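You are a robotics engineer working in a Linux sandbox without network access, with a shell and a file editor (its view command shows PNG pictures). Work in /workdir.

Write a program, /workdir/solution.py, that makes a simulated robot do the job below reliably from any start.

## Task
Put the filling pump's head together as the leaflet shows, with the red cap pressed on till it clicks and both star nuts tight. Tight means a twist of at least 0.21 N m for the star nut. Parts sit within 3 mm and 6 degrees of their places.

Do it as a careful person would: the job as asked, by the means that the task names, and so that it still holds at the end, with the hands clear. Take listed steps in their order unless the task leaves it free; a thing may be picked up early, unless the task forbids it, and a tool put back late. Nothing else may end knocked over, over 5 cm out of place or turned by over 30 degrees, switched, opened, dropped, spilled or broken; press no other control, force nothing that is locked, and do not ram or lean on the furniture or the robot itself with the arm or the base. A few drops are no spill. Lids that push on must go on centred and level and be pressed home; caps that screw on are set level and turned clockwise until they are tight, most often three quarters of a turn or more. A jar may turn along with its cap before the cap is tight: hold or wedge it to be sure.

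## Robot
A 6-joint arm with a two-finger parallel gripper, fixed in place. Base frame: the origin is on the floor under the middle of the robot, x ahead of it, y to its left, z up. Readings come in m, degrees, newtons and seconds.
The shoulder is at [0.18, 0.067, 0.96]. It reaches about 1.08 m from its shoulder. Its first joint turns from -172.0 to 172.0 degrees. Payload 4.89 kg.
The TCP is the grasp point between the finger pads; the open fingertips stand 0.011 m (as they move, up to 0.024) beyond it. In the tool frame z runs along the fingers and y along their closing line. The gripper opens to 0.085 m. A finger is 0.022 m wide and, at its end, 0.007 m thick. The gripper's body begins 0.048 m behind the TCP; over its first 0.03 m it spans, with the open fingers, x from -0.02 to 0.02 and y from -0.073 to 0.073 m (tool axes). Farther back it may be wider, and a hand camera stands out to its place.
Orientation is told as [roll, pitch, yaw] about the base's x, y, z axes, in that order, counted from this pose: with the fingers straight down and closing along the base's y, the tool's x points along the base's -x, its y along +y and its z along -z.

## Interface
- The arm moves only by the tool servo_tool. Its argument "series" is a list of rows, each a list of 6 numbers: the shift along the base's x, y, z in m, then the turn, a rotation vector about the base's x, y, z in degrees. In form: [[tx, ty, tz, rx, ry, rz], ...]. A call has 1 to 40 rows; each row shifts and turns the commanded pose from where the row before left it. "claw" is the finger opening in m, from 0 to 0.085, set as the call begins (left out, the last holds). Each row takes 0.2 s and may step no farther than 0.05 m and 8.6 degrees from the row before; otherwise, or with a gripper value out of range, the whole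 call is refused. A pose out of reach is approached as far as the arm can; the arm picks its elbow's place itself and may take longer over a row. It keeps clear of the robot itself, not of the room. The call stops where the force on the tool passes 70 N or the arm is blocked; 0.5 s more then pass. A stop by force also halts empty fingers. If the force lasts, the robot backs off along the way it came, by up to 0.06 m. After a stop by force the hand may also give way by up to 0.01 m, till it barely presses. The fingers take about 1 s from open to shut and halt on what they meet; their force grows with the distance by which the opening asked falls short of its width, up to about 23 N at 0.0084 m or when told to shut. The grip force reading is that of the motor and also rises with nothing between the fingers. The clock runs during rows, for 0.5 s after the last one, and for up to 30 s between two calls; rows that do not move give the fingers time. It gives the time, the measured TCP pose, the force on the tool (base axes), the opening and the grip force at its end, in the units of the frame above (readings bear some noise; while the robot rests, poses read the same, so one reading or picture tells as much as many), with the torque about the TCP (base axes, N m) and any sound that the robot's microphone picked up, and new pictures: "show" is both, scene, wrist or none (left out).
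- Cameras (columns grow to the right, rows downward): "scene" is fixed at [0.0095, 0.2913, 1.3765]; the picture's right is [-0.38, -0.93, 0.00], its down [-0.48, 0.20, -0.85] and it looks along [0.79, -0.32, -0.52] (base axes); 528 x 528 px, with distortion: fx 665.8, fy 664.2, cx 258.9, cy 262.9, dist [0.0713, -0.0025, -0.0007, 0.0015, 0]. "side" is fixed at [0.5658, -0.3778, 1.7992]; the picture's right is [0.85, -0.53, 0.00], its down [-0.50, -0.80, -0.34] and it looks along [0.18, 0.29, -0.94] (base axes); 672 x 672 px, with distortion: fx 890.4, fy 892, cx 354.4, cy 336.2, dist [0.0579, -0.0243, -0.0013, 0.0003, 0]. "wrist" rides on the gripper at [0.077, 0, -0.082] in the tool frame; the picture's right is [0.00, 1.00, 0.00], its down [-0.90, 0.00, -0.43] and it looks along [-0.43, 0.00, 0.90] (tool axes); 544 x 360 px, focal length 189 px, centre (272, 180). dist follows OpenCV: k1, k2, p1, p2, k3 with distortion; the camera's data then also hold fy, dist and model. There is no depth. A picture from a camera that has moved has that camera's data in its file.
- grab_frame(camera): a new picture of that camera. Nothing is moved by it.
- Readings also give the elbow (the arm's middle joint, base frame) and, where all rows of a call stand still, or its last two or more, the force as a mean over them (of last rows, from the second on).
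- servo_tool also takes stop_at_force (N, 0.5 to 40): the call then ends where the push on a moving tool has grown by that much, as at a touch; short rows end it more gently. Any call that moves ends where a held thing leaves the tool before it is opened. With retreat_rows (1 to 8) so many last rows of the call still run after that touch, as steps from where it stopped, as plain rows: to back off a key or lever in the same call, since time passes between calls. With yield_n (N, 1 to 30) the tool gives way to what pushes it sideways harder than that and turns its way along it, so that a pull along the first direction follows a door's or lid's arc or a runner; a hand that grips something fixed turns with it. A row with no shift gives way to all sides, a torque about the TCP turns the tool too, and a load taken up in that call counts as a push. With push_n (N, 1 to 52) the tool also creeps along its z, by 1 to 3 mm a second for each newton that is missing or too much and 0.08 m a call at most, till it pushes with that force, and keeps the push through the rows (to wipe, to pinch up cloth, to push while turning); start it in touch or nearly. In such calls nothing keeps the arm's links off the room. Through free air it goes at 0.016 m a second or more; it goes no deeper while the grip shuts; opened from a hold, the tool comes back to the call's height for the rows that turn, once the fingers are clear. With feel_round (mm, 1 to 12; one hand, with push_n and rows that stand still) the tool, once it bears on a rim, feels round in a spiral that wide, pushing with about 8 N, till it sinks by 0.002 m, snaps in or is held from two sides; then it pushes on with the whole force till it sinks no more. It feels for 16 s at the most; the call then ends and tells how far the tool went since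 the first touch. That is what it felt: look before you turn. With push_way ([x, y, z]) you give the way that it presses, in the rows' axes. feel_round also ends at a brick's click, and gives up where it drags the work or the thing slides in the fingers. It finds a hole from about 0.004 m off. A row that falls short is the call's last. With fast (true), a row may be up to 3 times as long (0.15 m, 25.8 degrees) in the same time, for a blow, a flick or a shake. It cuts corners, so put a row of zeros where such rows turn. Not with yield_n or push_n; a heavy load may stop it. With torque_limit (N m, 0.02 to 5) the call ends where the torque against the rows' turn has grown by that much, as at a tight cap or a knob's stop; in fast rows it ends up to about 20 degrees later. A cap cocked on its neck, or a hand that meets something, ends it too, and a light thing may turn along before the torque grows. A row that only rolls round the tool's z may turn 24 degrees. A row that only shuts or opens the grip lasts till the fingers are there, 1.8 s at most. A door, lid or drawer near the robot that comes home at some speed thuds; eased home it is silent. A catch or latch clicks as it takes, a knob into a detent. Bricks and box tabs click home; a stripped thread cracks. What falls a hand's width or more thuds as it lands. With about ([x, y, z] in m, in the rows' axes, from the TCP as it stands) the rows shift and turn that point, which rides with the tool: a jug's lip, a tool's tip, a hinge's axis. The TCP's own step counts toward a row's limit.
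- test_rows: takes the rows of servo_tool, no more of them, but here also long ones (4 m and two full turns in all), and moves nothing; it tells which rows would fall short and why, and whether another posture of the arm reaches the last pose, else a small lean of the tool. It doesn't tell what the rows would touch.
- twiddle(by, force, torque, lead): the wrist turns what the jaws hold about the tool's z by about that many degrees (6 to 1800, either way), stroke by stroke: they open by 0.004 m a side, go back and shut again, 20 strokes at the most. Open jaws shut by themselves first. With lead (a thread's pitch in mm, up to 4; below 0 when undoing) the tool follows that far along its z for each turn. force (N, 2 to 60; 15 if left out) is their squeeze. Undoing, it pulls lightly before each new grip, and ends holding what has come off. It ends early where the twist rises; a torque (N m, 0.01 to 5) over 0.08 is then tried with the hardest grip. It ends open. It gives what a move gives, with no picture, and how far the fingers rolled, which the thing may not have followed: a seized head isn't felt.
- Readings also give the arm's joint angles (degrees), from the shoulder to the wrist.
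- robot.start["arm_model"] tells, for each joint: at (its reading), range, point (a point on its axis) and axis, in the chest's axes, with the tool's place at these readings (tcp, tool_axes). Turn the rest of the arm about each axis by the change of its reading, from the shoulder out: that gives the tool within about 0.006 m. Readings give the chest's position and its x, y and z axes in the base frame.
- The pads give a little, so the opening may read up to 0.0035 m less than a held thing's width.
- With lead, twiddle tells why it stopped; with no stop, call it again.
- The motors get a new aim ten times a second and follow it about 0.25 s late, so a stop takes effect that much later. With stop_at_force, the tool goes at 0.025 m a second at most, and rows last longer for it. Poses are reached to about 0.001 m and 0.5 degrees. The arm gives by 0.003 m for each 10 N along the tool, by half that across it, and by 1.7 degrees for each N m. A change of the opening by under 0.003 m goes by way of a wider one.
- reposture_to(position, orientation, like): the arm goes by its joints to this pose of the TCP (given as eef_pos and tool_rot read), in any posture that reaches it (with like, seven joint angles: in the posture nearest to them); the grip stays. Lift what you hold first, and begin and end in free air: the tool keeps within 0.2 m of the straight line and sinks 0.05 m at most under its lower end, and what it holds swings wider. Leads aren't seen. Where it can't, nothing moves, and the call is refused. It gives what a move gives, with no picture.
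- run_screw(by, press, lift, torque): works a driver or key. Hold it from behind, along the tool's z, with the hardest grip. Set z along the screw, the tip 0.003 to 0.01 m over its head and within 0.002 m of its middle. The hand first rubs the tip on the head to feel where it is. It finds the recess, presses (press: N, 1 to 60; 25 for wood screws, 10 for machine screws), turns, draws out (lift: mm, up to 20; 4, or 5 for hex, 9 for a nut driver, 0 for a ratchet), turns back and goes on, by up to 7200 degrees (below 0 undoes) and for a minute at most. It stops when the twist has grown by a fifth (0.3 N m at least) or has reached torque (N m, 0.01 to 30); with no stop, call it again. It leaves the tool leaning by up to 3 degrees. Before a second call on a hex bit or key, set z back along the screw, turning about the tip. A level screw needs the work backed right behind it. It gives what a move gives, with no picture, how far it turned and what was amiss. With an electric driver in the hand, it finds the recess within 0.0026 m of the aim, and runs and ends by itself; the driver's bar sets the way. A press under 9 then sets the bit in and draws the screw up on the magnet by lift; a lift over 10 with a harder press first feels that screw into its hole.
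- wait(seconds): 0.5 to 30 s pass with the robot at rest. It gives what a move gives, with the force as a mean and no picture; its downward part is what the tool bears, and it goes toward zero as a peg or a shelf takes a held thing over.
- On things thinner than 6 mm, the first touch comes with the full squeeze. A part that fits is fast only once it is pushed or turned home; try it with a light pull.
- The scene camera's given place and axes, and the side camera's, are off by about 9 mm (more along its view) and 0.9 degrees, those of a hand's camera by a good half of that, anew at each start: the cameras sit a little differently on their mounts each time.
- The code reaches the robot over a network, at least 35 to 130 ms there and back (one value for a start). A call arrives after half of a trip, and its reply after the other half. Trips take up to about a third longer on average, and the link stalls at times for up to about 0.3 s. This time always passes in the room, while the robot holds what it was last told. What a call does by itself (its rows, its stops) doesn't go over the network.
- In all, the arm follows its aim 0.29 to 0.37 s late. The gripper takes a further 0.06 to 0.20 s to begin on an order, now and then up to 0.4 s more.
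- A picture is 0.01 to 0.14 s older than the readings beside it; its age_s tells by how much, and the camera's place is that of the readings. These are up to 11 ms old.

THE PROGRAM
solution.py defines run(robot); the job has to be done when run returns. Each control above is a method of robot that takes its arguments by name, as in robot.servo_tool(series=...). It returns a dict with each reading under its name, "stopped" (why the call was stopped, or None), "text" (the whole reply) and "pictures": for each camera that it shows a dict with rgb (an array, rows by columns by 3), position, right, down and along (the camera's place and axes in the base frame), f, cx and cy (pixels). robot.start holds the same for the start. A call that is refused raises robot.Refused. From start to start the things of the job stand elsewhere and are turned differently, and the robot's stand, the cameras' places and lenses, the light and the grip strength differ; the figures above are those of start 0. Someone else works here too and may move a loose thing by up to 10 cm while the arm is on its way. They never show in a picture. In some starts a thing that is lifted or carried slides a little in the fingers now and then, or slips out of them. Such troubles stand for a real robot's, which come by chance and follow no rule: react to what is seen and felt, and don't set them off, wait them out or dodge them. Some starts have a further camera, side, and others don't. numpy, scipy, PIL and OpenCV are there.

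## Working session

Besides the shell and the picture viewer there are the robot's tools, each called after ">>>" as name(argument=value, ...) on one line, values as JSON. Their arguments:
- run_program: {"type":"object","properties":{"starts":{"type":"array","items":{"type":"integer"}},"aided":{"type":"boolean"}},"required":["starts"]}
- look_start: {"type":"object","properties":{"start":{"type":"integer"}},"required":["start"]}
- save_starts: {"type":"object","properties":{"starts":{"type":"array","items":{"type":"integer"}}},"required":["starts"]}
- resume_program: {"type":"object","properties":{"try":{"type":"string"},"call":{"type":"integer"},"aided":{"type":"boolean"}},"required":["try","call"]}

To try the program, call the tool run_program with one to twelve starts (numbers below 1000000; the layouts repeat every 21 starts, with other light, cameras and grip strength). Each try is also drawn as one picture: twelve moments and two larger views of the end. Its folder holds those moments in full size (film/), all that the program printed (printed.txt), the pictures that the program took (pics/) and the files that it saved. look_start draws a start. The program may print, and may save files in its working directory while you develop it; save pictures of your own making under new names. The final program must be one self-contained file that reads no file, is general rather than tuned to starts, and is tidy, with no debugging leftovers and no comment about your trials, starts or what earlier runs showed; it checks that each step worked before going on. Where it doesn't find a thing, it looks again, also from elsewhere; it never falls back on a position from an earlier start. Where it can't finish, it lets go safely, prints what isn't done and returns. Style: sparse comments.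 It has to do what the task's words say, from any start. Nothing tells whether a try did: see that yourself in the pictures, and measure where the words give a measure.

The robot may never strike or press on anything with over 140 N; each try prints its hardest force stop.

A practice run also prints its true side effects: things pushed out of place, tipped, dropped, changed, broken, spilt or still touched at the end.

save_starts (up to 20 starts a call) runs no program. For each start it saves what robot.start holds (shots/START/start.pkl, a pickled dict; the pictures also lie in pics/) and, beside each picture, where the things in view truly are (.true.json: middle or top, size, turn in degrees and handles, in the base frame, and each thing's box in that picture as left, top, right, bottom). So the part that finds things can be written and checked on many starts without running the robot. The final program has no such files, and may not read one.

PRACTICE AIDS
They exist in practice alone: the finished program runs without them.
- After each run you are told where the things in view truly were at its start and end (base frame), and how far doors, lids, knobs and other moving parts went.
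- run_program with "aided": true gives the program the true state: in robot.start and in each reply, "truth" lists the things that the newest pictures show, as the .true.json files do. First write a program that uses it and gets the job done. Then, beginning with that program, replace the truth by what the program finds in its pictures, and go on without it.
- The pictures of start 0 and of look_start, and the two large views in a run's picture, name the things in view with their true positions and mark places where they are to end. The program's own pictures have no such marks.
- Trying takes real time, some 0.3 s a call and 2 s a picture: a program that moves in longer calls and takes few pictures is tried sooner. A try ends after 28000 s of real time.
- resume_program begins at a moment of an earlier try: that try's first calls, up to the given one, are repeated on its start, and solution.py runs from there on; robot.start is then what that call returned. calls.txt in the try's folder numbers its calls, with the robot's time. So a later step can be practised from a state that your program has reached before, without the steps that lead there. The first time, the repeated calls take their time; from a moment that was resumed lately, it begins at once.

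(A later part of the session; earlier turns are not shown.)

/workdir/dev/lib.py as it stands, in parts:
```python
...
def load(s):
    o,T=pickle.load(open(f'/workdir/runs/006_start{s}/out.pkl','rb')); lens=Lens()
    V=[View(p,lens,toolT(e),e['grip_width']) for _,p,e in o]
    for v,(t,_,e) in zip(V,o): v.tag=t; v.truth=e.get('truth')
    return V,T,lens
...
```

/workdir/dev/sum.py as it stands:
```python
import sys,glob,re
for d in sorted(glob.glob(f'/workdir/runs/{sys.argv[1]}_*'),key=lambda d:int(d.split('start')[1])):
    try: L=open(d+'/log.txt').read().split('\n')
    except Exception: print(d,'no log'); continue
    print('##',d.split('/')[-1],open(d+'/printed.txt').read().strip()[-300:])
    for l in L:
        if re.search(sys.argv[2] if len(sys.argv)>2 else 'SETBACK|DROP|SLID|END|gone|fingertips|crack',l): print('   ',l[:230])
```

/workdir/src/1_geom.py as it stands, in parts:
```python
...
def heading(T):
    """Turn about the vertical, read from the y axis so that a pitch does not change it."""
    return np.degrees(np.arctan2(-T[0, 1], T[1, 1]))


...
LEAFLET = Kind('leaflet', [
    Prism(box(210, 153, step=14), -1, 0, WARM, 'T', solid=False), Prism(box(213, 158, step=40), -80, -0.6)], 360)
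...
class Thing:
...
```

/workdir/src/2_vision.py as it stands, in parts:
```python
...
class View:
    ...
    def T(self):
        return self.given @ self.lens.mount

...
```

>>> run_program(starts=[427,630,631,632,634,638,640,642,644,645,648,650], aided=true)

```text
start 427: the program ran to its end; ended at 960 s after 291 calls; force stops 0; side effects: none; picture: runs/020_start427/film.png
truly, at the start (base frame, m): pump drive middle [0.479, -0.617, 0.811], turned -96.0 degrees; pump rotor middle [0.543, -0.425, 0.759], turned 14.0 degrees; pump roller middle [0.641, -0.751, 0.75], turned -157.0 degrees; pump roller middle [0.512, -0.228, 0.75], turned -5.0 degrees; pump roller middle [0.53, -0.491, 0.75], turned 90.0 degrees; pump roller middle [0.463, -0.428, 0.75], turned -129.0 degrees; rotor disc middle [0.424, -0.321, 0.744], turned 19.0 degrees; track shoe middle [0.413, -0.777, 0.768], turned 55.0 degrees; track shoe middle [0.512, -0.757, 0.768], turned -48.0 degrees; rotor guard middle [0.35, -0.613, 0.745], turned -83.0 degrees; retaining cap middle [0.485, -0.876, 0.747], turned -84.0 degrees; star nut middle [0.62, -0.638, 0.748], turned 173.0 degrees; star nut middle [0.617, -0.516, 0.748], turned 166.0 degrees; blue source line middle [0.705, -0.115, 0.743]; red source line middle [0.705, -0.025, 0.743]
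truly, at the end (base frame, m): pump drive middle [0.479, -0.617, 0.811], turned -96.0 degrees; pump rotor middle [0.478, -0.616, 0.821], turned -6.0 degrees; pump roller middle [0.476, -0.636, 0.822], turned 121.0 degrees; pump roller middle [0.458, -0.614, 0.822], turned 40.0 degrees; pump roller middle [0.499, -0.618, 0.822], turned 159.0 degrees; pump roller middle [0.481, -0.595, 0.822], turned -154.0 degrees; rotor disc middle [0.478, -0.617, 0.836], turned -96.0 degrees; track shoe middle [0.483, -0.567, 0.83], turned 84.0 degrees; track shoe middle [0.473, -0.666, 0.83], turned -95.0 degrees; rotor guard middle [0.479, -0.617, 0.863], turned -97.0 degrees; retaining cap middle [0.479, -0.617, 0.848], turned 156.0 degrees; star nut middle [0.456, -0.671, 0.876], turned 106.0 degrees; star nut middle [0.501, -0.563, 0.876], turned 171.0 degrees; pump leaflet middle [0.801, -0.672, 0.873], turned -84.0 degrees

start 630: the program ran to its end; ended at 901 s after 278 calls; force stops 0; side effects: none; picture: runs/020_start630/film.png
truly, at the start (base frame, m): pump drive middle [0.831, -0.019, 0.811], turned -132.0 degrees; pump rotor middle [0.59, 0.22, 0.759], turned -128.0 degrees; pump roller middle [0.974, -0.142, 0.75], turned 127.0 degrees; pump roller middle [0.603, 0.055, 0.75], turned 77.0 degrees; pump roller middle [0.818, 0.166, 0.75], turned -128.0 degrees; pump roller middle [0.621, 0.1, 0.75], turned 173.0 degrees; rotor disc middle [0.717, 0.071, 0.744], turned 177.0 degrees; track shoe middle [0.891, -0.155, 0.768], turned -64.0 degrees; track shoe middle [1.032, -0.195, 0.768], turned -144.0 degrees; rotor guard middle [0.793, -0.181, 0.745], turned -52.0 degrees; retaining cap middle [0.938, -0.239, 0.747], turned 154.0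 degrees; star nut middle [0.707, -0.11, 0.748], turned 173.0 degrees; star nut middle [1.051, -0.125, 0.748], turned -73.0 degrees
truly, at the end (base frame, m): pump drive middle [0.831, -0.019, 0.811], turned -132.0 degrees; pump rotor middle [0.831, -0.019, 0.821], turned -131.0 degrees; pump roller middle [0.847, -0.033, 0.822], turned 116.0 degrees; pump roller middle [0.844, -0.004, 0.822], turned -89.0 degrees; pump roller middle [0.817, -0.035, 0.822], turned -134.0 degrees; rotor disc middle [0.832, -0.019, 0.836], turned 140.0 degrees; track shoe middle [0.799, -0.055, 0.83], turned -132.0 degrees; track shoe middle [0.864, 0.018, 0.83], turned 48.0 degrees; rotor guard middle [0.832, -0.019, 0.863], turned 48.0 degrees; retaining cap middle [0.831, -0.019, 0.848], turned 168.0 degrees; star nut middle [0.781, -0.049, 0.876], turned 132.0 degrees; star nut middle [0.881, 0.012, 0.876], turned -42.0 degrees; pump leaflet middle [0.99, 0.177, 0.873], turned -44.0 degrees

start 631: the program ran to its end; ended at 915 s after 274 calls; force stops 0; side effects: none; picture: runs/020_start631/film.png
truly, at the start (base frame, m): pump drive middle [0.457, -0.65, 0.811], turned -105.0 degrees; pump rotor middle [0.56, -0.402, 0.759], turned 3.0 degrees; pump roller middle [0.367, -0.429, 0.75], turned 58.0 degrees; pump roller middle [0.468, -0.494, 0.75], turned -107.0 degrees; pump roller middle [0.463, -0.293, 0.75], turned 94.0 degrees; pump roller middle [0.341, -0.647, 0.75], turned 87.0 degrees; rotor disc middle [0.426, -0.399, 0.744], turned -97.0 degrees; track shoe middle [0.372, -0.816, 0.768], turned -141.0 degrees; track shoe middle [0.28, -0.805, 0.768], turned -57.0 degrees; rotor guard middle [0.278, -0.653, 0.745], turned -93.0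 degrees; retaining cap middle [0.497, -0.807, 0.747], turned 127.0 degrees; star nut middle [0.438, -0.926, 0.748], turned -26.0 degrees; star nut middle [0.322, -0.475, 0.748], turned 21.0 degrees
truly, at the end (base frame, m): pump drive middle [0.457, -0.65, 0.811], turned -105.0 degrees; pump rotor middle [0.457, -0.65, 0.821], turned -15.0 degrees; pump roller middle [0.437, -0.645, 0.822], turned 124.0 degrees; pump roller middle [0.463, -0.63, 0.822], turned -134.0 degrees; pump roller middle [0.451, -0.67, 0.822], turned 42.0 degrees; pump roller middle [0.477, -0.656, 0.822], turned 125.0 degrees; rotor disc middle [0.458, -0.651, 0.836], turned 165.0 degrees; track shoe middle [0.445, -0.697, 0.83], turned -105.0 degrees; track shoe middle [0.469, -0.604, 0.83], turned 75.0 degrees; rotor guard middle [0.458, -0.651, 0.863], turned -105.0 degrees; retaining cap middle [0.457, -0.65, 0.848], turned -176.0 degrees; star nut middle [0.488, -0.601, 0.876], turned 41.0 degrees; star nut middle [0.426, -0.7, 0.876], turned 40.0 degrees; pump leaflet middle [0.689, -0.673, 0.873], turned -87.0 degrees

start 632: the program ran to its end; ended at 863 s after 254 calls; force stops 0; side effects: none; picture: runs/020_start632/film.png
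truly, at the start (base frame, m): pump drive middle [0.52, -0.438, 0.811], turned -91.0 degrees; pump rotor middle [0.388, -0.212, 0.759], turned -53.0 degrees; pump roller middle [0.344, -0.426, 0.75], turned -127.0 degrees; pump roller middle [0.59, -0.561, 0.75], turned 10.0 degrees; pump roller middle [0.33, -0.628, 0.75], turned -28.0 degrees; pump roller middle [0.397, -0.444, 0.75], turned -38.0 degrees; rotor disc middle [0.654, -0.254, 0.744], turned 62.0 degrees; track shoe middle [0.617, -0.638, 0.768], turned 100.0 degrees; track shoe middle [0.616, -0.742, 0.768], turned -10.0 degrees; rotor guard middle [0.404, -0.568, 0.745], turned -92.0 degrees; retaining cap middle [0.441, -0.729, 0.747], turned 152.0 degrees; star nut middle [0.517, -0.656, 0.748], turned -26.0 degrees; star nut middle [0.518, -0.73, 0.748], turned 0.0 degrees; red source line middle [0.705, 0.024, 0.743]; blue source line middle [0.705, -0.065, 0.743]; red line plug middle [0.831, 0.003, 0.746], turned -90.0 degrees
truly, at the end (base frame, m): pump drive middle [0.52, -0.438, 0.811], turned -91.0 degrees; pump rotor middle [0.52, -0.438, 0.821], turned -91.0 degrees; pump roller middle [0.499, -0.437, 0.822], turned -50.0 degrees; pump roller middle [0.52, -0.416, 0.822], turned -26.0 degrees; pump roller middle [0.52, -0.459, 0.822], turned -39.0 degrees; pump roller middle [0.54, -0.438, 0.822], turned 22.0 degrees; rotor disc middle [0.52, -0.437, 0.836], turned -1.0 degrees; track shoe middle [0.519, -0.486, 0.83], turned -91.0 degrees; track shoe middle [0.521, -0.388, 0.83], turned 89.0 degrees; rotor guard middle [0.52, -0.438, 0.863], turned -92.0 degrees; retaining cap middle [0.52, -0.438, 0.848], turned 170.0 degrees; star nut middle [0.502, -0.493, 0.876], turned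 -3.0 degrees; star nut middle [0.537, -0.382, 0.876], turned -2.0 degrees; pump leaflet middle [0.784, -0.527, 0.873], turned -93.0 degrees

start 634: the program ran to its end; ended at 860 s after 270 calls; force stops 0; side effects: none; picture: runs/020_start634/film.png
truly, at the start (base frame, m): pump drive middle [0.456, -0.58, 0.811], turned -88.0 degrees; pump rotor middle [0.315, -0.275, 0.759], turned 137.0 degrees; pump roller middle [0.484, -0.361, 0.75], turned 60.0 degrees; pump roller middle [0.571, -0.499, 0.75], turned -125.0 degrees; pump roller middle [0.427, -0.388, 0.75], turned -21.0 degrees; pump roller middle [0.391, -0.284, 0.75], turned -61.0 degrees; rotor disc middle [0.349, -0.37, 0.744], turned 0.0 degrees; track shoe middle [0.621, -0.804, 0.768], turned 93.0 degrees; track shoe middle [0.499, -0.807, 0.768], turned 92.0 degrees; rotor guard middle [0.328, -0.533, 0.745], turned -101.0 degrees; retaining cap middle [0.6, -0.636, 0.747], turned 18.0 degrees; star nut middle [0.365, -0.749, 0.748], turned -130.0 degrees; star nut middle [0.294, -0.7, 0.748], turned -132.0 degrees
truly, at the end (base frame, m): pump drive middle [0.456, -0.58, 0.811], turned -88.0 degrees; pump rotor middle [0.456, -0.58, 0.821], turned -178.0 degrees; pump roller middle [0.457, -0.601, 0.822], turned 29.0 degrees; pump roller middle [0.455, -0.559, 0.822], turned -158.0 degrees; pump roller middle [0.435, -0.58, 0.822], turned 56.0 degrees; pump roller middle [0.478, -0.579, 0.822], turned 4.0 degrees; rotor disc middle [0.457, -0.58, 0.836], turned -88.0 degrees; track shoe middle [0.454, -0.531, 0.83], turned 91.0 degrees; track shoe middle [0.458, -0.629, 0.83], turned -88.0 degrees; rotor guard middle [0.456, -0.581, 0.863], turned -88.0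 degrees; retaining cap middle [0.456, -0.58, 0.848], turned 11.0 degrees; star nut middle [0.441, -0.637, 0.876], turned 174.0 degrees; star nut middle [0.472, -0.524, 0.876], turned 176.0 degrees; pump leaflet middle [0.742, -0.486, 0.873], turned -90.0 degrees

start 638: the program ran to its end; ended at 868 s after 261 calls; force stops 0; side effects: none; picture: runs/020_start638/film.png
truly, at the start (base frame, m): pump drive middle [0.465, -0.69, 0.811], turned -90.0 degrees; pump rotor middle [0.463, -0.448, 0.759], turned 51.0 degrees; pump roller middle [0.413, -0.363, 0.75], turned -123.0 degrees; pump roller middle [0.608, -0.699, 0.75], turned 84.0 degrees; pump roller middle [0.399, -0.549, 0.75], turned 174.0 degrees; pump roller middle [0.567, -0.47, 0.75], turned 64.0 degrees; rotor disc middle [0.508, -0.542, 0.744], turned 1.0 degrees; track shoe middle [0.463, -0.907, 0.768], turned -160.0 degrees; track shoe middle [0.546, -0.833, 0.768], turned 3.0 degrees; rotor guard middle [0.336, -0.731, 0.745], turned -71.0 degrees; retaining cap middle [0.564, -0.746, 0.747], turned -102.0 degrees; star nut middle [0.329, -0.873, 0.748], turned 18.0 degrees; star nut middle [0.309, -0.605, 0.748], turned 0.0 degrees; blue source line middle [0.655, -0.215, 0.743]; red source line middle [0.655, -0.125, 0.743]; blue line plug middle [0.782, -0.237, 0.746], turned -90.0 degrees
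truly, at the end (base frame, m): pump drive middle [0.465, -0.69, 0.811], turned -90.0 degrees; pump rotor middle [0.465, -0.69, 0.821], turned 0.0 degrees; pump roller middle [0.466, -0.711, 0.822], turned -148.0 degrees; pump roller middle [0.486, -0.69, 0.822], turned 144.0 degrees; pump roller middle [0.466, -0.669, 0.822], turned 157.0 degrees; pump roller middle [0.444, -0.69, 0.822], turned 123.0 degrees; rotor disc middle [0.465, -0.689, 0.836], turned 0.0 degrees; track shoe middle [0.465, -0.64, 0.83], turned 90.0 degrees; track shoe middle [0.466, -0.739, 0.83], turned -89.0 degrees; rotor guard middle [0.465, -0.689, 0.863], turned -90.0 degrees; retaining cap middle [0.465, -0.69, 0.848], turned 12.0 degrees; star nut middle [0.482, -0.634, 0.876], turned -5.0 degrees; star nut middle [0.448, -0.746, 0.876], turned -66.0 degrees; pump leaflet middle [0.764, -0.651, 0.873], turned -100.0 degrees

start 640: the program ran to its end; ended at 949 s after 313 calls; force stops 0; side effects: none; picture: runs/020_start640/film.png
truly, at the start (base frame, m): pump drive middle [0.806, -0.159, 0.811], turned -40.0 degrees; pump rotor middle [0.708, 0.014, 0.759], turned 74.0 degrees; pump roller middle [0.68, -0.087, 0.75], turned -76.0 degrees; pump roller middle [0.949, -0.188, 0.75], turned -175.0 degrees; pump roller middle [0.828, -0.366, 0.75], turned -78.0 degrees; pump roller middle [0.617, -0.094, 0.75], turned -175.0 degrees; rotor disc middle [0.544, -0.002, 0.744], turned 30.0 degrees; track shoe middle [1.018, -0.257, 0.768], turned -147.0 degrees; track shoe middle [0.905, -0.376, 0.768], turned 146.0 degrees; rotor guard middle [0.743, -0.263, 0.745], turned -39.0 degrees; retaining cap middle [0.972, -0.117, 0.747], turned -180.0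 degrees; star nut middle [0.916, -0.244, 0.748], turned -29.0 degrees; star nut middle [0.616, -0.187, 0.748], turned -59.0 degrees
truly, at the end (base frame, m): pump drive middle [0.806, -0.159, 0.811], turned -40.0 degrees; pump rotor middle [0.806, -0.159, 0.821], turned 50.0 degrees; pump roller middle [0.82, -0.143, 0.822], turned -5.0 degrees; pump roller middle [0.823, -0.172, 0.822], turned 163.0 degrees; pump roller middle [0.793, -0.175, 0.822], turned 12.0 degrees; pump roller middle [0.79, -0.145, 0.822], turned 154.0 degrees; rotor disc middle [0.806, -0.158, 0.836], turned -39.0 degrees; track shoe middle [0.844, -0.19, 0.83], turned -40.0 degrees; track shoe middle [0.769, -0.127, 0.83], turned 140.0 degrees; rotor guard middle [0.806, -0.16, 0.863], turned -40.0 degrees; retaining cap middle [0.806, -0.159, 0.848], turned 172.0 degrees; star nut middle [0.774, -0.11, 0.876], turned -73.0 degrees; star nut middle [0.838, -0.208, 0.876], turned -74.0 degrees; pump leaflet middle [0.986, 0.082, 0.873], turned -44.0 degrees

start 642: the program ran to its end; ended at 1282 s after 457 calls; force stops 0; side effects: none; picture: runs/020_start642/film.png
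truly, at the start (base frame, m): pump drive middle [0.445, -0.656, 0.811], turned -90.0 degrees; pump rotor middle [0.445, -0.457, 0.759], turned 104.0 degrees; pump roller middle [0.314, -0.754, 0.75], turned -158.0 degrees; pump roller middle [0.54, -0.471, 0.75], turned 44.0 degrees; pump roller middle [0.346, -0.69, 0.75], turned 117.0 degrees; pump roller middle [0.579, -0.366, 0.75], turned -81.0 degrees; rotor disc middle [0.522, -0.299, 0.744], turned 148.0 degrees; track shoe middle [0.443, -0.838, 0.768], turned 17.0 degrees; track shoe middle [0.568, -0.786, 0.768], turned 1.0 degrees; rotor guard middle [0.325, -0.58, 0.745], turned -91.0 degrees; retaining cap middle [0.366, -0.845, 0.747], turned -129.0 degrees; star nut middle [0.475, -0.909, 0.748], turned 135.0 degrees; star nut middle [0.293, -0.839, 0.748], turned 65.0 degrees
truly, at the end (base frame, m): pump drive middle [0.445, -0.655, 0.811], turned -90.0 degrees; pump rotor middle [0.445, -0.655, 0.821], turned 90.0 degrees; pump roller middle [0.445, -0.676, 0.822], turned -157.0 degrees; pump roller middle [0.466, -0.655, 0.822], turned 132.0 degrees; pump roller middle [0.423, -0.655, 0.822], turned -152.0 degrees; pump roller middle [0.444, -0.634, 0.822], turned -95.0 degrees; rotor disc middle [0.445, -0.655, 0.836], turned 90.0 degrees; track shoe middle [0.444, -0.606, 0.83], turned 90.0 degrees; track shoe middle [0.445, -0.704, 0.83], turned -90.0 degrees; rotor guard middle [0.445, -0.655, 0.863], turned -90.0 degrees; retaining cap middle [0.445, -0.655, 0.848], turned -106.0 degrees; star nut middle [0.462, -0.599, 0.876], turned 116.0 degrees; star nut middle [0.428, -0.711, 0.876], turned -2.0 degrees; pump leaflet middle [0.717, -0.606, 0.873], turned -91.0 degrees

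start 644: the program ran to its end; ended at 859 s after 252 calls; force stops 0; side effects: none; picture: runs/020_start644/film.png
truly, at the start (base frame, m): pump drive middle [0.682, -0.024, 0.811], turned -137.0 degrees; pump rotor middle [0.907, 0.192, 0.759], turned 27.0 degrees; pump roller middle [0.853, -0.028, 0.75], turned 150.0 degrees; pump roller middle [0.795, 0.173, 0.75], turned -25.0 degrees; pump roller middle [0.504, -0.046, 0.75], turned -151.0 degrees; pump roller middle [0.855, 0.085, 0.75], turned -75.0 degrees; rotor disc middle [0.93, 0.052, 0.744], turned 5.0 degrees; track shoe middle [0.696, 0.137, 0.768], turned -55.0 degrees; track shoe middle [0.7, -0.199, 0.768], turned 115.0 degrees; rotor guard middle [0.592, 0.064, 0.745], turned 52.0 degrees; retaining cap middle [0.726, -0.137, 0.747], turned 39.0 degrees; star nut middle [0.482, -0.161, 0.748], turned 76.0 degrees; star nut middle [0.66, -0.325, 0.748], turned -117.0 degrees
truly, at the end (base frame, m): pump drive middle [0.682, -0.024, 0.811], turned -138.0 degrees; pump rotor middle [0.682, -0.024, 0.821], turned 42.0 degrees; pump roller middle [0.696, -0.04, 0.822], turned 115.0 degrees; pump roller middle [0.666, -0.038, 0.822], turned 19.0 degrees; pump roller middle [0.698, -0.01, 0.822], turned -73.0 degrees; pump roller middle [0.668, -0.009, 0.822], turned -113.0 degrees; rotor disc middle [0.682, -0.024, 0.836], turned 42.0 degrees; track shoe middle [0.646, -0.056, 0.83], turned -137.0 degrees; track shoe middle [0.718, 0.009, 0.83], turned 42.0 degrees; rotor guard middle [0.683, -0.023, 0.863], turned 42.0 degrees; retaining cap middle [0.682, -0.024, 0.848], turned -77.0 degrees; star nut middle [0.63, -0.049, 0.876], turned 68.0 degrees; star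 nut middle [0.735, 0.002, 0.876], turned -167.0 degrees; pump leaflet middle [0.931, -0.223, 0.873], turned -142.0 degrees

start 645: the program ran to its end; ended at 837 s after 258 calls; force stops 0; side effects: none; picture: runs/020_start645/film.png
truly, at the start (base frame, m): pump drive middle [0.824, -0.099, 0.811], turned -46.0 degrees; pump rotor middle [0.583, -0.104, 0.759], turned 44.0 degrees; pump roller middle [0.668, -0.106, 0.75], turned 25.0 degrees; pump roller middle [0.683, -0.013, 0.75], turned -159.0 degrees; pump roller middle [0.598, 0.012, 0.75], turned -79.0 degrees; pump roller middle [0.754, 0.03, 0.75], turned 66.0 degrees; rotor disc middle [0.566, 0.114, 0.744], turned -135.0 degrees; track shoe middle [0.854, -0.37, 0.768], turned 29.0 degrees; track shoe middle [0.977, -0.239, 0.768], turned 160.0 degrees; rotor guard middle [0.742, -0.283, 0.745], turned 118.0 degrees; retaining cap middle [0.913, -0.211, 0.747], turned 176.0 degrees; star nut middle [0.618, -0.175, 0.748], turned -122.0 degrees; star nut middle [1.074, -0.16, 0.748], turned -16.0 degrees
truly, at the end (base frame, m): pump drive middle [0.823, -0.099, 0.811], turned -46.0 degrees; pump rotor middle [0.823, -0.099, 0.821], turned 43.0 degrees; pump roller middle [0.809, -0.084, 0.822], turned 6.0 degrees; pump roller middle [0.807, -0.113, 0.822], turned -88.0 degrees; pump roller middle [0.838, -0.115, 0.822], turned -115.0 degrees; pump roller middle [0.839, -0.085, 0.822], turned 117.0 degrees; rotor disc middle [0.823, -0.1, 0.836], turned -137.0 degrees; track shoe middle [0.857, -0.134, 0.83], turned -46.0 degrees; track shoe middle [0.789, -0.063, 0.83], turned 134.0 degrees; rotor guard middle [0.823, -0.1, 0.863], turned 134.0 degrees;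 retaining cap middle [0.823, -0.099, 0.848], turned 172.0 degrees; star nut middle [0.85, -0.151, 0.876], turned 160.0 degrees; star nut middle [0.797, -0.047, 0.876], turned 42.0 degrees; pump leaflet middle [0.954, 0.113, 0.873], turned -37.0 degrees

start 648: the program ran to its end; ended at 838 s after 235 calls; force stops 0; side effects: none; picture: runs/020_start648/film.png
truly, at the start (base frame, m): pump drive middle [0.39, 0.665, 0.811], turned 0.0 degrees; pump rotor middle [0.255, 0.681, 0.759], turned 83.0 degrees; pump roller middle [0.548, 0.629, 0.75], turned 119.0 degrees; pump roller middle [0.305, 0.76, 0.75], turned 74.0 degrees; pump roller middle [0.253, 0.595, 0.75], turned -15.0 degrees; pump roller middle [0.378, 0.494, 0.75], turned -131.0 degrees; rotor disc middle [0.126, 0.57, 0.744], turned -44.0 degrees; track shoe middle [0.475, 0.769, 0.768], turned 105.0 degrees; track shoe middle [0.59, 0.76, 0.768], turned 43.0 degrees; rotor guard middle [0.5, 0.533, 0.745], turned -18.0 degrees; retaining cap middle [0.644, 0.492, 0.747], turned -44.0 degrees; star nut middle [0.663, 0.544, 0.748], turned 48.0 degrees; star nut middle [0.61, 0.69, 0.748], turned -87.0 degrees
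truly, at the end (base frame, m): pump drive middle [0.39, 0.665, 0.811], turned 0.0 degrees; pump rotor middle [0.391, 0.665, 0.821], turned 91.0 degrees; pump roller middle [0.37, 0.664, 0.822], turned 82.0 degrees; pump roller middle [0.412, 0.666, 0.822], turned -10.0 degrees; pump roller middle [0.39, 0.686, 0.822], turned 34.0 degrees; pump roller middle [0.391, 0.644, 0.822], turned -70.0 degrees; rotor disc middle [0.391, 0.664, 0.836], turned 1.0 degrees; track shoe middle [0.341, 0.664, 0.83], turned 180.0 degrees; track shoe middle [0.439, 0.665, 0.83], turned 0.0 degrees; rotor guard middle [0.391, 0.666, 0.863], turned 0.0 degrees; retaining cap middle [0.39, 0.665, 0.848], turned -28.0 degrees; star nut middle [0.446, 0.648, 0.876], turned 29.0 degrees; star nut middle [0.334, 0.682, 0.876], turned -93.0 degrees; pump leaflet middle [0.381, 0.966, 0.873], turned 17.0 degrees

start 650: the program ran to its end; ended at 863 s after 253 calls; force stops 0; side effects: none; picture: runs/020_start650/film.png
truly, at the start (base frame, m): pump drive middle [0.475, -0.529, 0.811], turned -93.0 degrees; pump rotor middle [0.521, -0.39, 0.759], turned -167.0 degrees; pump roller middle [0.327, -0.274, 0.75], turned 124.0 degrees; pump roller middle [0.505, -0.301, 0.75], turned 30.0 degrees; pump roller middle [0.601, -0.307, 0.75], turned -37.0 degrees; pump roller middle [0.397, -0.295, 0.75], turned -77.0 degrees; rotor disc middle [0.438, -0.383, 0.744], turned -85.0 degrees; track shoe middle [0.316, -0.726, 0.768], turned 58.0 degrees; track shoe middle [0.49, -0.677, 0.768], turned 78.0 degrees; rotor guard middle [0.332, -0.424, 0.745], turned 70.0 degrees; retaining cap middle [0.373, -0.597, 0.747], turned -62.0 degrees; star nut middle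 [0.58, -0.61, 0.748], turned 135.0 degrees; star nut middle [0.401, -0.789, 0.748], turned -139.0 degrees
truly, at the end (base frame, m): pump drive middle [0.475, -0.529, 0.811], turned -93.0 degrees; pump rotor middle [0.475, -0.529, 0.821], turned 179.0 degrees; pump roller middle [0.475, -0.549, 0.822], turned 99.0 degrees; pump roller middle [0.496, -0.529, 0.822], turned 74.0 degrees; pump roller middle [0.455, -0.528, 0.822], turned 10.0 degrees; pump roller middle [0.476, -0.508, 0.822], turned -104.0 degrees; rotor disc middle [0.476, -0.529, 0.836], turned -92.0 degrees; track shoe middle [0.477, -0.48, 0.83], turned 86.0 degrees; track shoe middle [0.473, -0.577, 0.83], turned -93.0 degrees; rotor guard middle [0.474, -0.529, 0.863], turned 87.0 degrees; retaining cap middle [0.475, -0.529, 0.848], turned -119.0 degrees; star nut middle [0.455, -0.584, 0.876], turned -9.0 degrees; star nut middle [0.495, -0.474, 0.876], turned -125.0 degrees; pump leaflet middle [0.748, -0.58, 0.873], turned -81.0 degrees
```

```bash
cd /workdir; grep -h leaflet -A0 shots/4/pics/*.true.json | head -0; python - <<'EOF'
exec(open('/workdir/dev/lib.py').read())
for r in sorted(glob.glob('runs/0[12][0-9]_*')):
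    if not os.path.exists(r+'/out.pkl') or r[5:8]<'016': continue
    D=pickle.load(open(r+'/out.pkl','rb')); seq=[]
    for i,(p,e,t) in enumerate(D['pics']):
        for x in t or []:
            if x['name']=='pump leaflet' and (not seq or seq[-1][1:]!=(x['centre'],x['yaw'])): seq.append((i,x['centre'],x['yaw']))
    L=[Thing(LEAFLET,T) for n,T in D['things'] if n=='leaflet']
    if len(seq)>1 or not L: print(r,seq,[(l.T[:3,3],heading(l.T)) for l in L])
EOF
python dev/sum.py 020 'SETBACK|DROP|SLID|gone|fingertips|crack|CRASH|IN PLACE' | cut -c1-150;  grep -h leaflet runs/019_start424/log.txt runs/020_start634/log.txt
```

```text
runs/018_start212 [(0, [0.784, -0.527, 0.873], -93.0)] []
runs/018_start225 [(1, [0.954, 0.113, 0.873], -37.0)] []
runs/019_start424 [(1, [0.742, -0.486, 0.873], -90.0), (44, [0.751, -0.452, 0.873], -92.0)] []
runs/019_start433 [(1, [0.699, -0.493, 0.873], -80.0)] []
## 020_start427 
    [66|19] SETBACK the roller did not come between the fingers
## 020_start630 
    [60|20]   SLID [-1.42  0.02 -0.8 ] [ 0.01 -2.04  0.02] 0.76
    [185|42] SETBACK the guard slipped out of the fingers
## 020_start631 
## 020_start632 
## 020_start634 
## 020_start638 
## 020_start640 
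    [235|56]   SLID [-0.12  0.51  5.57] [ 0.18 -0.19 -0.24] 0.73
## 020_start642 
    [33|12] SETBACK the rotor slipped out of the fingers
    [66|21] SETBACK the roller did not come between the fingers
    [200|49] SETBACK the track shoe slipped out of the fingers
    [246|53] SETBACK there is no way to take the track shoe where it lies
    [315|67] SETBACK the guard does not go down its peg
    [383|77] SETBACK the star nut slipped out of the fingers
## 020_start644 
## 020_start645 
## 020_start648 
## 020_start650 
[12|5] leaflet [ 0.77 -0.48  0.84] -89.79675881475848 0.3437806415258234
[12|5] leaflet [ 0.77 -0.48  0.85] -89.6544137514749 0.43813534692628625
```

```bash
cd /workdir && ls && wc -l src/*.py && grep -n "leaflet" src/*.py
```

```text
build.sh
dev
m.py
m_scene.png
m_side.png
pics
runs
shots
solution.py
src
src_bak1
start0
t.py
v.png
v2.png
  342 src/1_geom.py
  533 src/2_vision.py
  165 src/3_arm.py
  329 src/4_plan.py
  648 src/5_job.py
 2017 total
src/1_geom.py:1:"""Assembles the filling pump's head in the leaflet's order.
src/1_geom.py:278:LEAFLET = Kind('leaflet', [
src/4_plan.py:126:        self.drive = self.leaflet = None
src/4_plan.py:131:        return [t for t in (self.drive, self.leaflet) if t] + self.seated + self.loose
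src/4_plan.py:142:                doubt = 4 * MM if thing is self.leaflet else 0
src/5_job.py:77:    def find_leaflet(self, views):
src/5_job.py:80:        leaflet = find_large(views, LEAFLET, stance, [WARM, np.array([1.5, 0.5, -0.5])], 6 * MM, [bench.drive])
src/5_job.py:81:        trace('leaflet', leaflet.middle, heading(leaflet.T), leaflet.score)  #DBG
src/5_job.py:82:        if leaflet.score > 0.35 and leaflet.distance(bench.drive.T[None, :3, 3])[0] > 0.03:
src/5_job.py:83:            bench.leaflet = leaflet
src/5_job.py:103:        bench.drive, bench.leaflet, bench.loose = None, None, []
src/5_job.py:107:        self.find_leaflet(views)
src/5_job.py:123:        if bench.leaflet:
src/5_job.py:124:            bench.leaflet.T[2, 3] += rise
src/5_job.py:125:            fit(views + close, bench.leaflet, bench.things, reaches=(6, 4, 2))
src/5_job.py:160:            if bench.leaflet and bench.leaflet.distance(place[None] + 0.1 * UP)[0] < 0:
```

```bash
cd /workdir && cat src/5_job.py | sed -n 1,420p
```

```text
# ---------------------------------------------------------------- looking

USUAL_BENCH, KIT_RADIUS = 0.75, 0.65
# Swing, height and tilt of the tool for the pictures of the drive that calibrate the camera.
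CALIBRATION = [(0, .23, 0), (-75, .19, -25), (-150, .185, 0), (0, .195, 25), (75, .19, -20), (150, .185, 0)]


class Eyes:
    """Keeps the picture of the bench true."""

    def __init__(self, arm, bench):
        self.arm, self.bench, self.lens = arm, bench, Lens()
        self.lost = []

    def look(self):
        return View(self.arm.picture(), self.lens, self.arm.T, self.arm.opening)

    def go(self, goal, opening=None):
        """Moves the empty hand, high enough to pass over whatever may have been moved."""
        arm, bench = self.arm, self.bench
        opening = arm.claw if opening is None else opening
        near = norm((goal[:3, 3] - arm.at)[:2]) < 0.02
        floor = 0.0 if near else bench.level + STUD_TOP * MM + 0.04
        if not arm.follow(bench.route(goal, max(opening, arm.opening), floor=floor, margin=0.02), claw=opening):
            arm.rise(0.05)
            raise Setback('the hand met something on its way')

    def look_at(self, point, *how):
        self.go(self.bench.viewpoint(point, *how))
        return self.look()

    def overview(self, point, level):
        arm, views = self.arm, []
        ahead = pose(yaw=arm.azimuth(point))
        for side in (-0.1, 0.1):
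            at = np.r_[point[:2], level + 0.34] + apply(ahead, (-0.04, side, 0))
            goal = arm.within_reach(tool_pose(at, arm.azimuth(at), -15))
            way = [shifted(arm.T, (goal[2, 3] - arm.at[2]) * UP)]
            first, last = (np.arctan2(*(T[:3, 3] - arm.shoulder)[1::-1]) for T in (arm.T, goal))
            for turn in np.arange(0.7, abs(last - first) - 0.3, 0.7) * np.sign(last - first):
                way.append(pose(arm.shoulder, np.degrees(turn)) @ pose(-arm.shoulder) @ way[0])
            if not arm.move(*way, goal, claw=0.085):
                raise Trouble('the arm met something while it looked for the kit')
            views.append(self.look())
        return views

    def likely_places(self):
        """Where the fixed cameras suggest the kit is, and then places all round the robot."""
        fixed = [View(p) for name, p in self.arm.robot.start['pictures'].items() if name != 'wrist']
        for view in fixed:
            centre = view.on_level(view.centre, USUAL_BENCH)
            for spot in view.spots(SHOE)[:1]:
                yield (view.on_level(spot.mean(0), USUAL_BENCH) + centre) / 2
        for yaw in (0, -45, -90, -135, 45, 90, 135):
            yield self.arm.shoulder + apply(pose(yaw=yaw), (0.7, 0, 0))

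    def find_kit(self):
        bench = self.bench
        for place in self.likely_places():
            guard = find_guard(self.overview(place, USUAL_BENCH), USUAL_BENCH)
            trace('place', place, 'guard', guard and guard.score)  #DBG
            if guard is None or guard.score < 0.5:
                continue
            bench.level, aim = guard.T[2, 3], guard.middle
            for _ in range(3):
                views = self.overview(aim, bench.level)
                drive = find_large(views, DRIVE, pose(bench.level * UP), [BRIGHT], 2.5 * MM)
                trace('drive', drive.middle, drive.score)  #DBG
                if drive.score > 0.5 and norm((drive.middle - aim)[:2]) < 0.22:
                    bench.drive = drive
                    return views
                aim = drive.middle if drive.score > 0.5 else aim + 0.12 * unit(aim - self.arm.shoulder)
        raise Trouble('the kit was not found')

    def find_leaflet(self, views):
        bench = self.bench
        stance = shifted(LEAFLET_STANCE, bench.level * UP)
        leaflet = find_large(views, LEAFLET, stance, [WARM, np.array([1.5, 0.5, -0.5])], 6 * MM, [bench.drive])
        trace('leaflet', leaflet.middle, heading(leaflet.T), leaflet.score)  #DBG
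        if leaflet.score > 0.35 and leaflet.distance(bench.drive.T[None, :3, 3])[0] > 0.03:
            bench.leaflet = leaflet

    def lacking(self, kind):
        return kind.count - sum(t.kind is kind for t in self.bench.things)

    def gather(self, views, least=0.55, sure=True):
        """Adds the parts that stand upright in the views and are not known yet."""
        bench = self.bench
        for kind in sorted(PARTS, key=lambda k: -k.radius):
            if self.lacking(kind):
                for part in find_upright(views, kind, bench.level, bench.things):
                    apart = bench.room(apply(part.T, kind.middle[None])) > 0.004
                    nearby = norm(part.middle - bench.drive.middle) < KIT_RADIUS
                    if self.lacking(kind) and part.score > least and apart and nearby:
                        part.sure = sure
                        bench.loose.append(part)
                        trace('  found', kind.name, part.middle, round(part.score, 2), error(part))  #DBG

    def survey(self):
        arm, bench = self.arm, self.bench
        bench.drive, bench.leaflet, bench.loose = None, None, []
        views = self.find_kit()
        centre = bench.drive.T[:3, 3].copy()
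        views += self.overview(centre, bench.level)
        self.find_leaflet(views)
        self.gather(views, 0.5)
        close = []
        for swing, height, tilt in CALIBRATION:
            T = tool_pose(centre + height * UP, arm.azimuth(centre) + swing, tilt)
            if arm.reaches(T) and bench.clearance(T, arm.claw) > 0.02:
                self.go(T)
                close.append(self.look())
        rise = calibrate(close, [bench.drive] + bench.loose, self.lens)
        bench.level += rise
        arm.agree_with(close)
        for view in views:
            view.mask_fingers()
        trace('level', bench.level, self.lens.error * 1000, 'drive', rate(close, bench.drive), error(bench.drive))  #DBG
        if rate(close, bench.drive, bench.things) < 0.5:
            raise Setback('the drive is not where it was seen')
        if bench.leaflet:
            bench.leaflet.T[2, 3] += rise
            fit(views + close, bench.leaflet, bench.things, reaches=(6, 4, 2))
        bench.loose = []
        self.gather(close + views)
        for kind in PARTS:
            while self.lacking(kind) and self.hunt(kind):
                pass
        feet = [t.corners[:, :2] for t in bench.loose + [bench.drive]]
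        bench.area = cv2.convexHull(np.vstack(feet).astype(np.float32))[:, 0]

    def lose(self, part, near):
        if part in self.bench.loose:
            self.bench.loose.remove(part)
        self.lost.append((part.kind, near))

    def examine(self, kind, at, first=None):
        """Looks at a place from all sides for a part in any pose; tells whether there is one."""
        bench = self.bench
        swings = (-110, 0, 110) if self.arm.roll(self.arm.T) > 0 else (110, 0, -110)
        views = [self.look_at(at, swing, 0.17 + kind.radius / 2, (12, -5, 30)) for swing in swings]
        views = [first] + views if first else views
        part = find_tumbled(views, kind, at, bench.level, bench.things)
        trace('  examine', kind.name, at, '->', part.middle, 'lean %.0f' % lean(part.T), round(part.score, 2), error(part)); snapshot(self, kind, at, views)  #DBG
        if part.score < 0.45 or any(t.kind is kind and norm(t.middle - part.middle) < 0.008 for t in bench.things):
            return False
        bench.loose.append(part)
        return True

    def hunt(self, kind, near=None):
        """Looks for a missing part, first near a place and then all round the drive."""
        bench, tried = self.bench, []
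        centre = bench.drive.T[:3, 3]
        places = [] if near is None else [np.r_[near[:2], bench.level]] * 3
        places += [centre + apply(pose(yaw=self.arm.azimuth(centre) + yaw), (r, 0, 0))
                   for r, yaws in ((0.17, (0, 90, 180, 270)), (0.38, range(30, 360, 60))) for yaw in yaws]
        for i, place in enumerate(places):
            if bench.leaflet and bench.leaflet.distance(place[None] + 0.1 * UP)[0] < 0:
                continue
            view = self.look_at(place, (0, 110, -110)[i % 3], 0.27)
            found = [at for at in suspects(view, kind, bench.level, bench.things)
                     if norm(at - centre) < KIT_RADIUS and all(norm(at - other) > 0.015 for other in tried)]
            found = [(find_tumbled([view], kind, at, bench.level, bench.things).score, at)
                     for at in sorted(found, key=lambda at: norm(at - place))[:8]]
            trace('  hunt', kind.name, place, [(round(float(s), 2), at) for s, at in found], truth_of_kind(kind))  #DBG
            for score, at in sorted(found, key=lambda guess: -guess[0])[:2]:
                if score > 0.33:
                    tried.append(at)
                    if self.examine(kind, at, view):
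                        return True
        return False

    def account_for(self, kind):
        """Finds what was lost, and makes sure of the parts of the kind that is needed now."""
        bench = self.bench
        for part in [t for t in bench.loose if t.kind is kind and not t.sure]:
            bench.loose.remove(part)
            if not self.examine(kind, part.middle):
                self.lose(part, part.middle)
        while self.lost:
            lost_kind, near = self.lost.pop()
            if self.lacking(lost_kind):
                self.hunt(lost_kind, near)
        if not any(t.kind is kind for t in bench.loose) and not self.hunt(kind):
            raise Trouble(f'the {kind.name} was not found')

    def confirm(self, view, part):
        """Corrects the part's place from a close view; gives the part up as lost if it is not there."""
        others = [t for t in self.bench.things if t is not part]
        seen = search(view, part.kind, part.T, others, angles=None if lean(part.T) < 2 else [0])
        trace('  confirm', part.kind.name, (seen.middle - part.middle) * 1000, round(seen.score, 2), error(seen))  #DBG
        if seen.score < min(0.45, 0.7 * part.score):
            self.lose(part, part.middle)
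            return False
        turn = wrap(turn_between(part.T, seen.T)[2], part.period) if part.period else 0
        part.T = shifted(turned(part.T, part.kind, turn), seen.middle - part.middle)
        return True

    def refresh(self, view):
        """Notes loose parts that have left their places, and finds them again if they show."""
        bench = self.bench
        for part in list(bench.loose):
            if norm(view.eye - part.middle) < 0.36 and Sight(view, part, bench.things).share > 0.8:
                others = [t for t in bench.things if t is not part]
                faint = rate([view], part, others) < 0.3
                if faint and search(view, part.kind, part.T, others, angles=[0]).score < 0.35:
                    trace('  gone', part.kind.name, part.middle)  #DBG
                    self.lose(part, part.middle)
        self.gather([view], 0.62, sure=False)

    def follow_head(self, views, load=()):
        """Corrects the place of the drive with all that is on it; tells whether the views bear it out."""
        bench = self.bench
        head, around = [bench.drive] + bench.seated, bench.loose + list(load)

        def support(things):
            sights = [Sight(v, t, things + around).measure(1.5) for v in views for t in things]
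            return sum(s.support() for s in sights) / max(sum(s.weight.sum() for s in sights), 20)

        moved = [t.copy() for t in head]
        fit(views, moved[0], moved + around, level_spread(3 * MM, 0.04), reaches=(5, 3, 2, 1.5), riders=moved[1:])
        before, after = support(head), support(moved)
        shift = norm(moved[0].corners - bench.drive.corners).max()
        trace('  head', round(before, 2), round(after, 2), 'shift %.2f' % (shift * 1000), error(moved[0]))  #DBG
        if max(before, after) < 0.33:
            return False
        self.move_head(moved[0], 1.0 if shift > 0.8 * MM and after > before + 0.05 else 0.4)
        return True

    def move_head(self, seen, share=1.0):
        drive = self.bench.drive
        pivot, turn = drive.middle, wrap(heading(seen.T) - heading(drive.T), DRIVE.symmetry)
        step = share * np.r_[seen.middle - pivot, 0, 0, np.radians(turn)]
        for thing in [drive] + self.bench.seated:
            nudge(thing, step, pivot)

    def find_head(self):
        """Makes sure of the drive's place, and searches for the drive if it has been moved."""
        bench = self.bench
        for _ in range(3):
            views = [self.look_at(bench.drive.middle, swing, 0.22) for swing in (-60, 60)]
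            if self.follow_head(views) and self.follow_head(views):
                return
            views = self.overview(bench.drive.middle, bench.level)
            self.move_head(find_large(views, DRIVE, pose(bench.level * UP), [BRIGHT], 2.5 * MM))
        raise Trouble('the drive was not found again')


# ---------------------------------------------------------------- the job

HOVER = 12 * MM


class Job:
    def __init__(self, robot):
        self.arm = Arm(robot)
        self.bench = Bench(self.arm)
        self.eyes = Eyes(self.arm, self.bench)
        self.todo = list(SEATS)
        self.held = self.plan = self.in_hand = self.width = None
        self.head_in_doubt = False

    def run(self):
        self.insist(self.eyes.survey, 3)
        while self.todo:
            trace('==', self.todo[0].name, 't', self.arm.reply['t'])  #DBG
            self.insist(self.install, 10)
        self.arm.rise(0.1)

    def insist(self, step, attempts):
        for left in reversed(range(attempts)):
            try:
                return step()
            except (Setback, self.arm.robot.Refused, ValueError) as setback:
                trace('SETBACK', setback); crash_note(setback)  #DBG
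                if not left:
                    raise Trouble(str(setback))
                self.clear_hand()

    def withdraw(self):
        """Lets go of what the hand holds and lifts the hand clear."""
        with suppress(Trouble, self.arm.robot.Refused):
            self.clear_hand()
        with suppress(self.arm.robot.Refused):
            if self.held:
                self.arm.servo([[0, 0, -3 * MM, 0, 0, 0]] * 40, stop_at_force=4)
                self.let_go()
            self.arm.rise(0.1)

    # ---- taking and carrying

    def choose(self, seat):
        bench = self.bench
        parts = sorted((t for t in bench.loose if t.kind is seat.kind),
                       key=lambda t: norm(t.middle - bench.drive.middle))
        for planner, part in product((bench.direct_plan, bench.staging_plan, bench.clearing_plan), parts):
            plan = planner(part, seat)
            if plan:
                return plan
            if bench.drive.distance(part.corners).min() < 0.06 and part.middle[2] > bench.level + 0.05:
                plan = bench.staging_plan(part, seat)
                if plan:
                    return plan
        self.eyes.lose(parts[0], parts[0].middle)
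        raise Setback(f'there is no way to take the {seat.kind.name} where it lies')

    def take(self, plan):
        """Looks closely at the part and takes it; tells whether it was still where the plan had it."""
        arm, bench, eyes, part = self.arm, self.bench, self.eyes, plan.part
        planned, above = part.T, plan.tool
        top = max(part.corners[:, 2].max() + 0.02, bench.level + 0.07)
        rise = top - apply(above, fingertips(plan.opening))[:, 2].min()
        above = shifted(above, way_in(above) * rise / way_in(above)[2])
        trace('  plan', part.kind.name, 'direct' if plan.spot is None else ('stage', plan.spot[:3, 3], round(lean(plan.spot)), round(lean(plan.spot @ plan.hold @ FINGERS_DOWN))), 'lean %.0f' % lean(above @ FINGERS_DOWN), 'roll %.0f' % arm.roll(above), 'w %.0f' % (plan.pinch.width * 1000), 'room %.1f' % (bench.clearance(plan.tool, plan.opening, part) * 1000))  #DBG
        eyes.go(arm.within_reach(above), plan.opening)
        view = eyes.look()
        there = eyes.confirm(view, part)
        eyes.refresh(view)
        if not there or part not in bench.loose:
            return False
        if norm((part.T - planned)[:3, 3]) > 0.01 or norm(turn_between(planned, part.T)) > 10:
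            return False
        if bench.clearance(plan.tool, plan.opening, part) < 0.5 * MM:
            return False
        self.grasp(plan)
        return True

    def grasp(self, plan):
        arm, part = self.arm, plan.part
        goal = plan.tool
        way = way_in(goal)
        over = arm.within_reach(shifted(goal, way * (arm.at[2] - goal[2, 3]) / way[2]))
        if not arm.move(over, shifted(goal, 0.003 * way), step=0.006, stop_at_force=6):
            arm.move(over)
            self.eyes.lose(part, part.middle)
            raise Setback(f'the fingers met something beside the {part.kind.name}')
        arm.settle(goal)
        arm.grip(0)
        trace('  grasp', (goal[:3, 3] - arm.at) * 1000, 'w %.1f' % (arm.opening * 1000), arm.force)  #DBG
        if not (-0.05 if plan.pinch.rough else -5 * MM) < arm.opening - plan.pinch.width < 3.5 * MM:
            arm.grip(plan.opening)
            arm.move(over, step=0.015)
            self.eyes.lose(part, part.middle)
            raise Setback(f'the {part.kind.name} did not come between the fingers')
        self.bench.loose.remove(part)
        self.held, self.plan, self.width, self.in_hand = part, plan, arm.opening, inv(arm.T) @ part.T
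        self.in_hand[1, 3] = inv(plan.hold)[1, 3]

    def still_held(self):
        arm, part = self.arm, self.held
        part.T = arm.T @ self.in_hand
        if arm.opening < self.width - 5 * MM or 'left the tool' in (arm.reply['stopped'] or ''):
            arm.grip(0)
            if arm.opening > 6 * MM:
                self.width, part.sure = arm.opening, False
                raise Setback(f'the {part.kind.name} has turned in the fingers')
            self.eyes.lose(self.let_go(lift=0.0), arm.at)
            raise Setback(f'the {part.kind.name} slipped out of the fingers')

    def carry(self, T):
        """Carries the held part to a pose: low, yet so that the fingers would pass over it if it fell."""
        arm, kind = self.arm, self.held.kind
        load = apply(self.in_hand, np.vstack([kind.hull[::2], kind.hull[::2] * (0.5, 0.5, 1)]))
        floor = self.bench.level + 0.034 + tip_reach(self.width)
        arrived = arm.follow(self.bench.route(T @ inv(self.in_hand), self.width, load, floor))
        self.still_held()
        if not arrived:
            arm.rise(0.03)
            arm.grip(0)
            self.still_held()
            raise Setback(f'the {kind.name} met something on its way')

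    def let_go(self, opening=0.0, lift=0.06):
        part, self.held = self.held, None
        self.arm.grip(max(opening, self.arm.opening, self.width + RELEASE))
        self.arm.rise(lift)
        return part

    def set_down(self, spot):
        self.carry(shifted(spot, 0.018 * UP))
        self.arm.servo([[0, 0, -1.5 * MM, 0, 0, 0]] * 30, stop_at_force=4)
        self.still_held()
        trace('  set down', (self.held.T - spot)[:3, 3] * 1000, self.arm.reply['stopped'][:20])  #DBG
        as_planned = abs(self.held.T[2, 3] - spot[2, 3]) < 3 * MM
        part = self.let_go(self.plan.pinch.width + 12 * MM)
        part.T = part.kind.tidy(part.kind.resting(spot, np.r_[part.middle[:2], self.bench.level]))
        part.sure = part.sure and as_planned and lean(part.T) < 1
        self.bench.loose.append(part)

    def clear_hand(self):
        """Sets what the hand still holds on a free spot."""
        bench, part = self.bench, self.held
        for _ in range(3):
            if self.held:
                with suppress(Setback):
                    self.still_held()
                    stance = np.eye(4) if self.plan.spot is None else self.plan.spot
                    own = heading(self.arm.T) - heading(stance @ self.plan.hold)
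                    spots = [part.kind.resting(pose(yaw=own + yaw) @ stance, at)
                             for at in bench.free_spots(part) for yaw in (0, 45, -45, 90, -90, 135, -135)]
                    rooms = [min(bench.pick_room(part, T @ inv(self.in_hand), self.width)[0], 0.01) for T in spots]
                    if max(rooms, default=0) > 0:
                        self.set_down(spots[np.argmax(rooms)])
        if self.held:
            raise Trouble(f'the {part.kind.name} could not be set down')

    # ---- seating

    def measure_hold(self, view):
        """Finds how the part really sits in the fingers."""
        arm, part = self.arm, self.held
        axes, expected = arm.T[:3, :3], part.T.copy()
        fit([view], part, spread=[1.5 * MM, MM, 0.2 * MM, 0.003, 0.006, 0.03], axes=axes)
        slid = (part.T - expected)[:3, 3] @ axes
        trace('  hold', slid * 1000, turn_between(expected, part.T) @ axes, round(part.score, 2), 'true', held_error(Thing(part.kind, expected), arm))  #DBG
        if part.score < 0.5 or abs(slid[0]) > 1.2 * MM:
            trials = []
            for pitch in (0, -10, 10, -20, 20):
```

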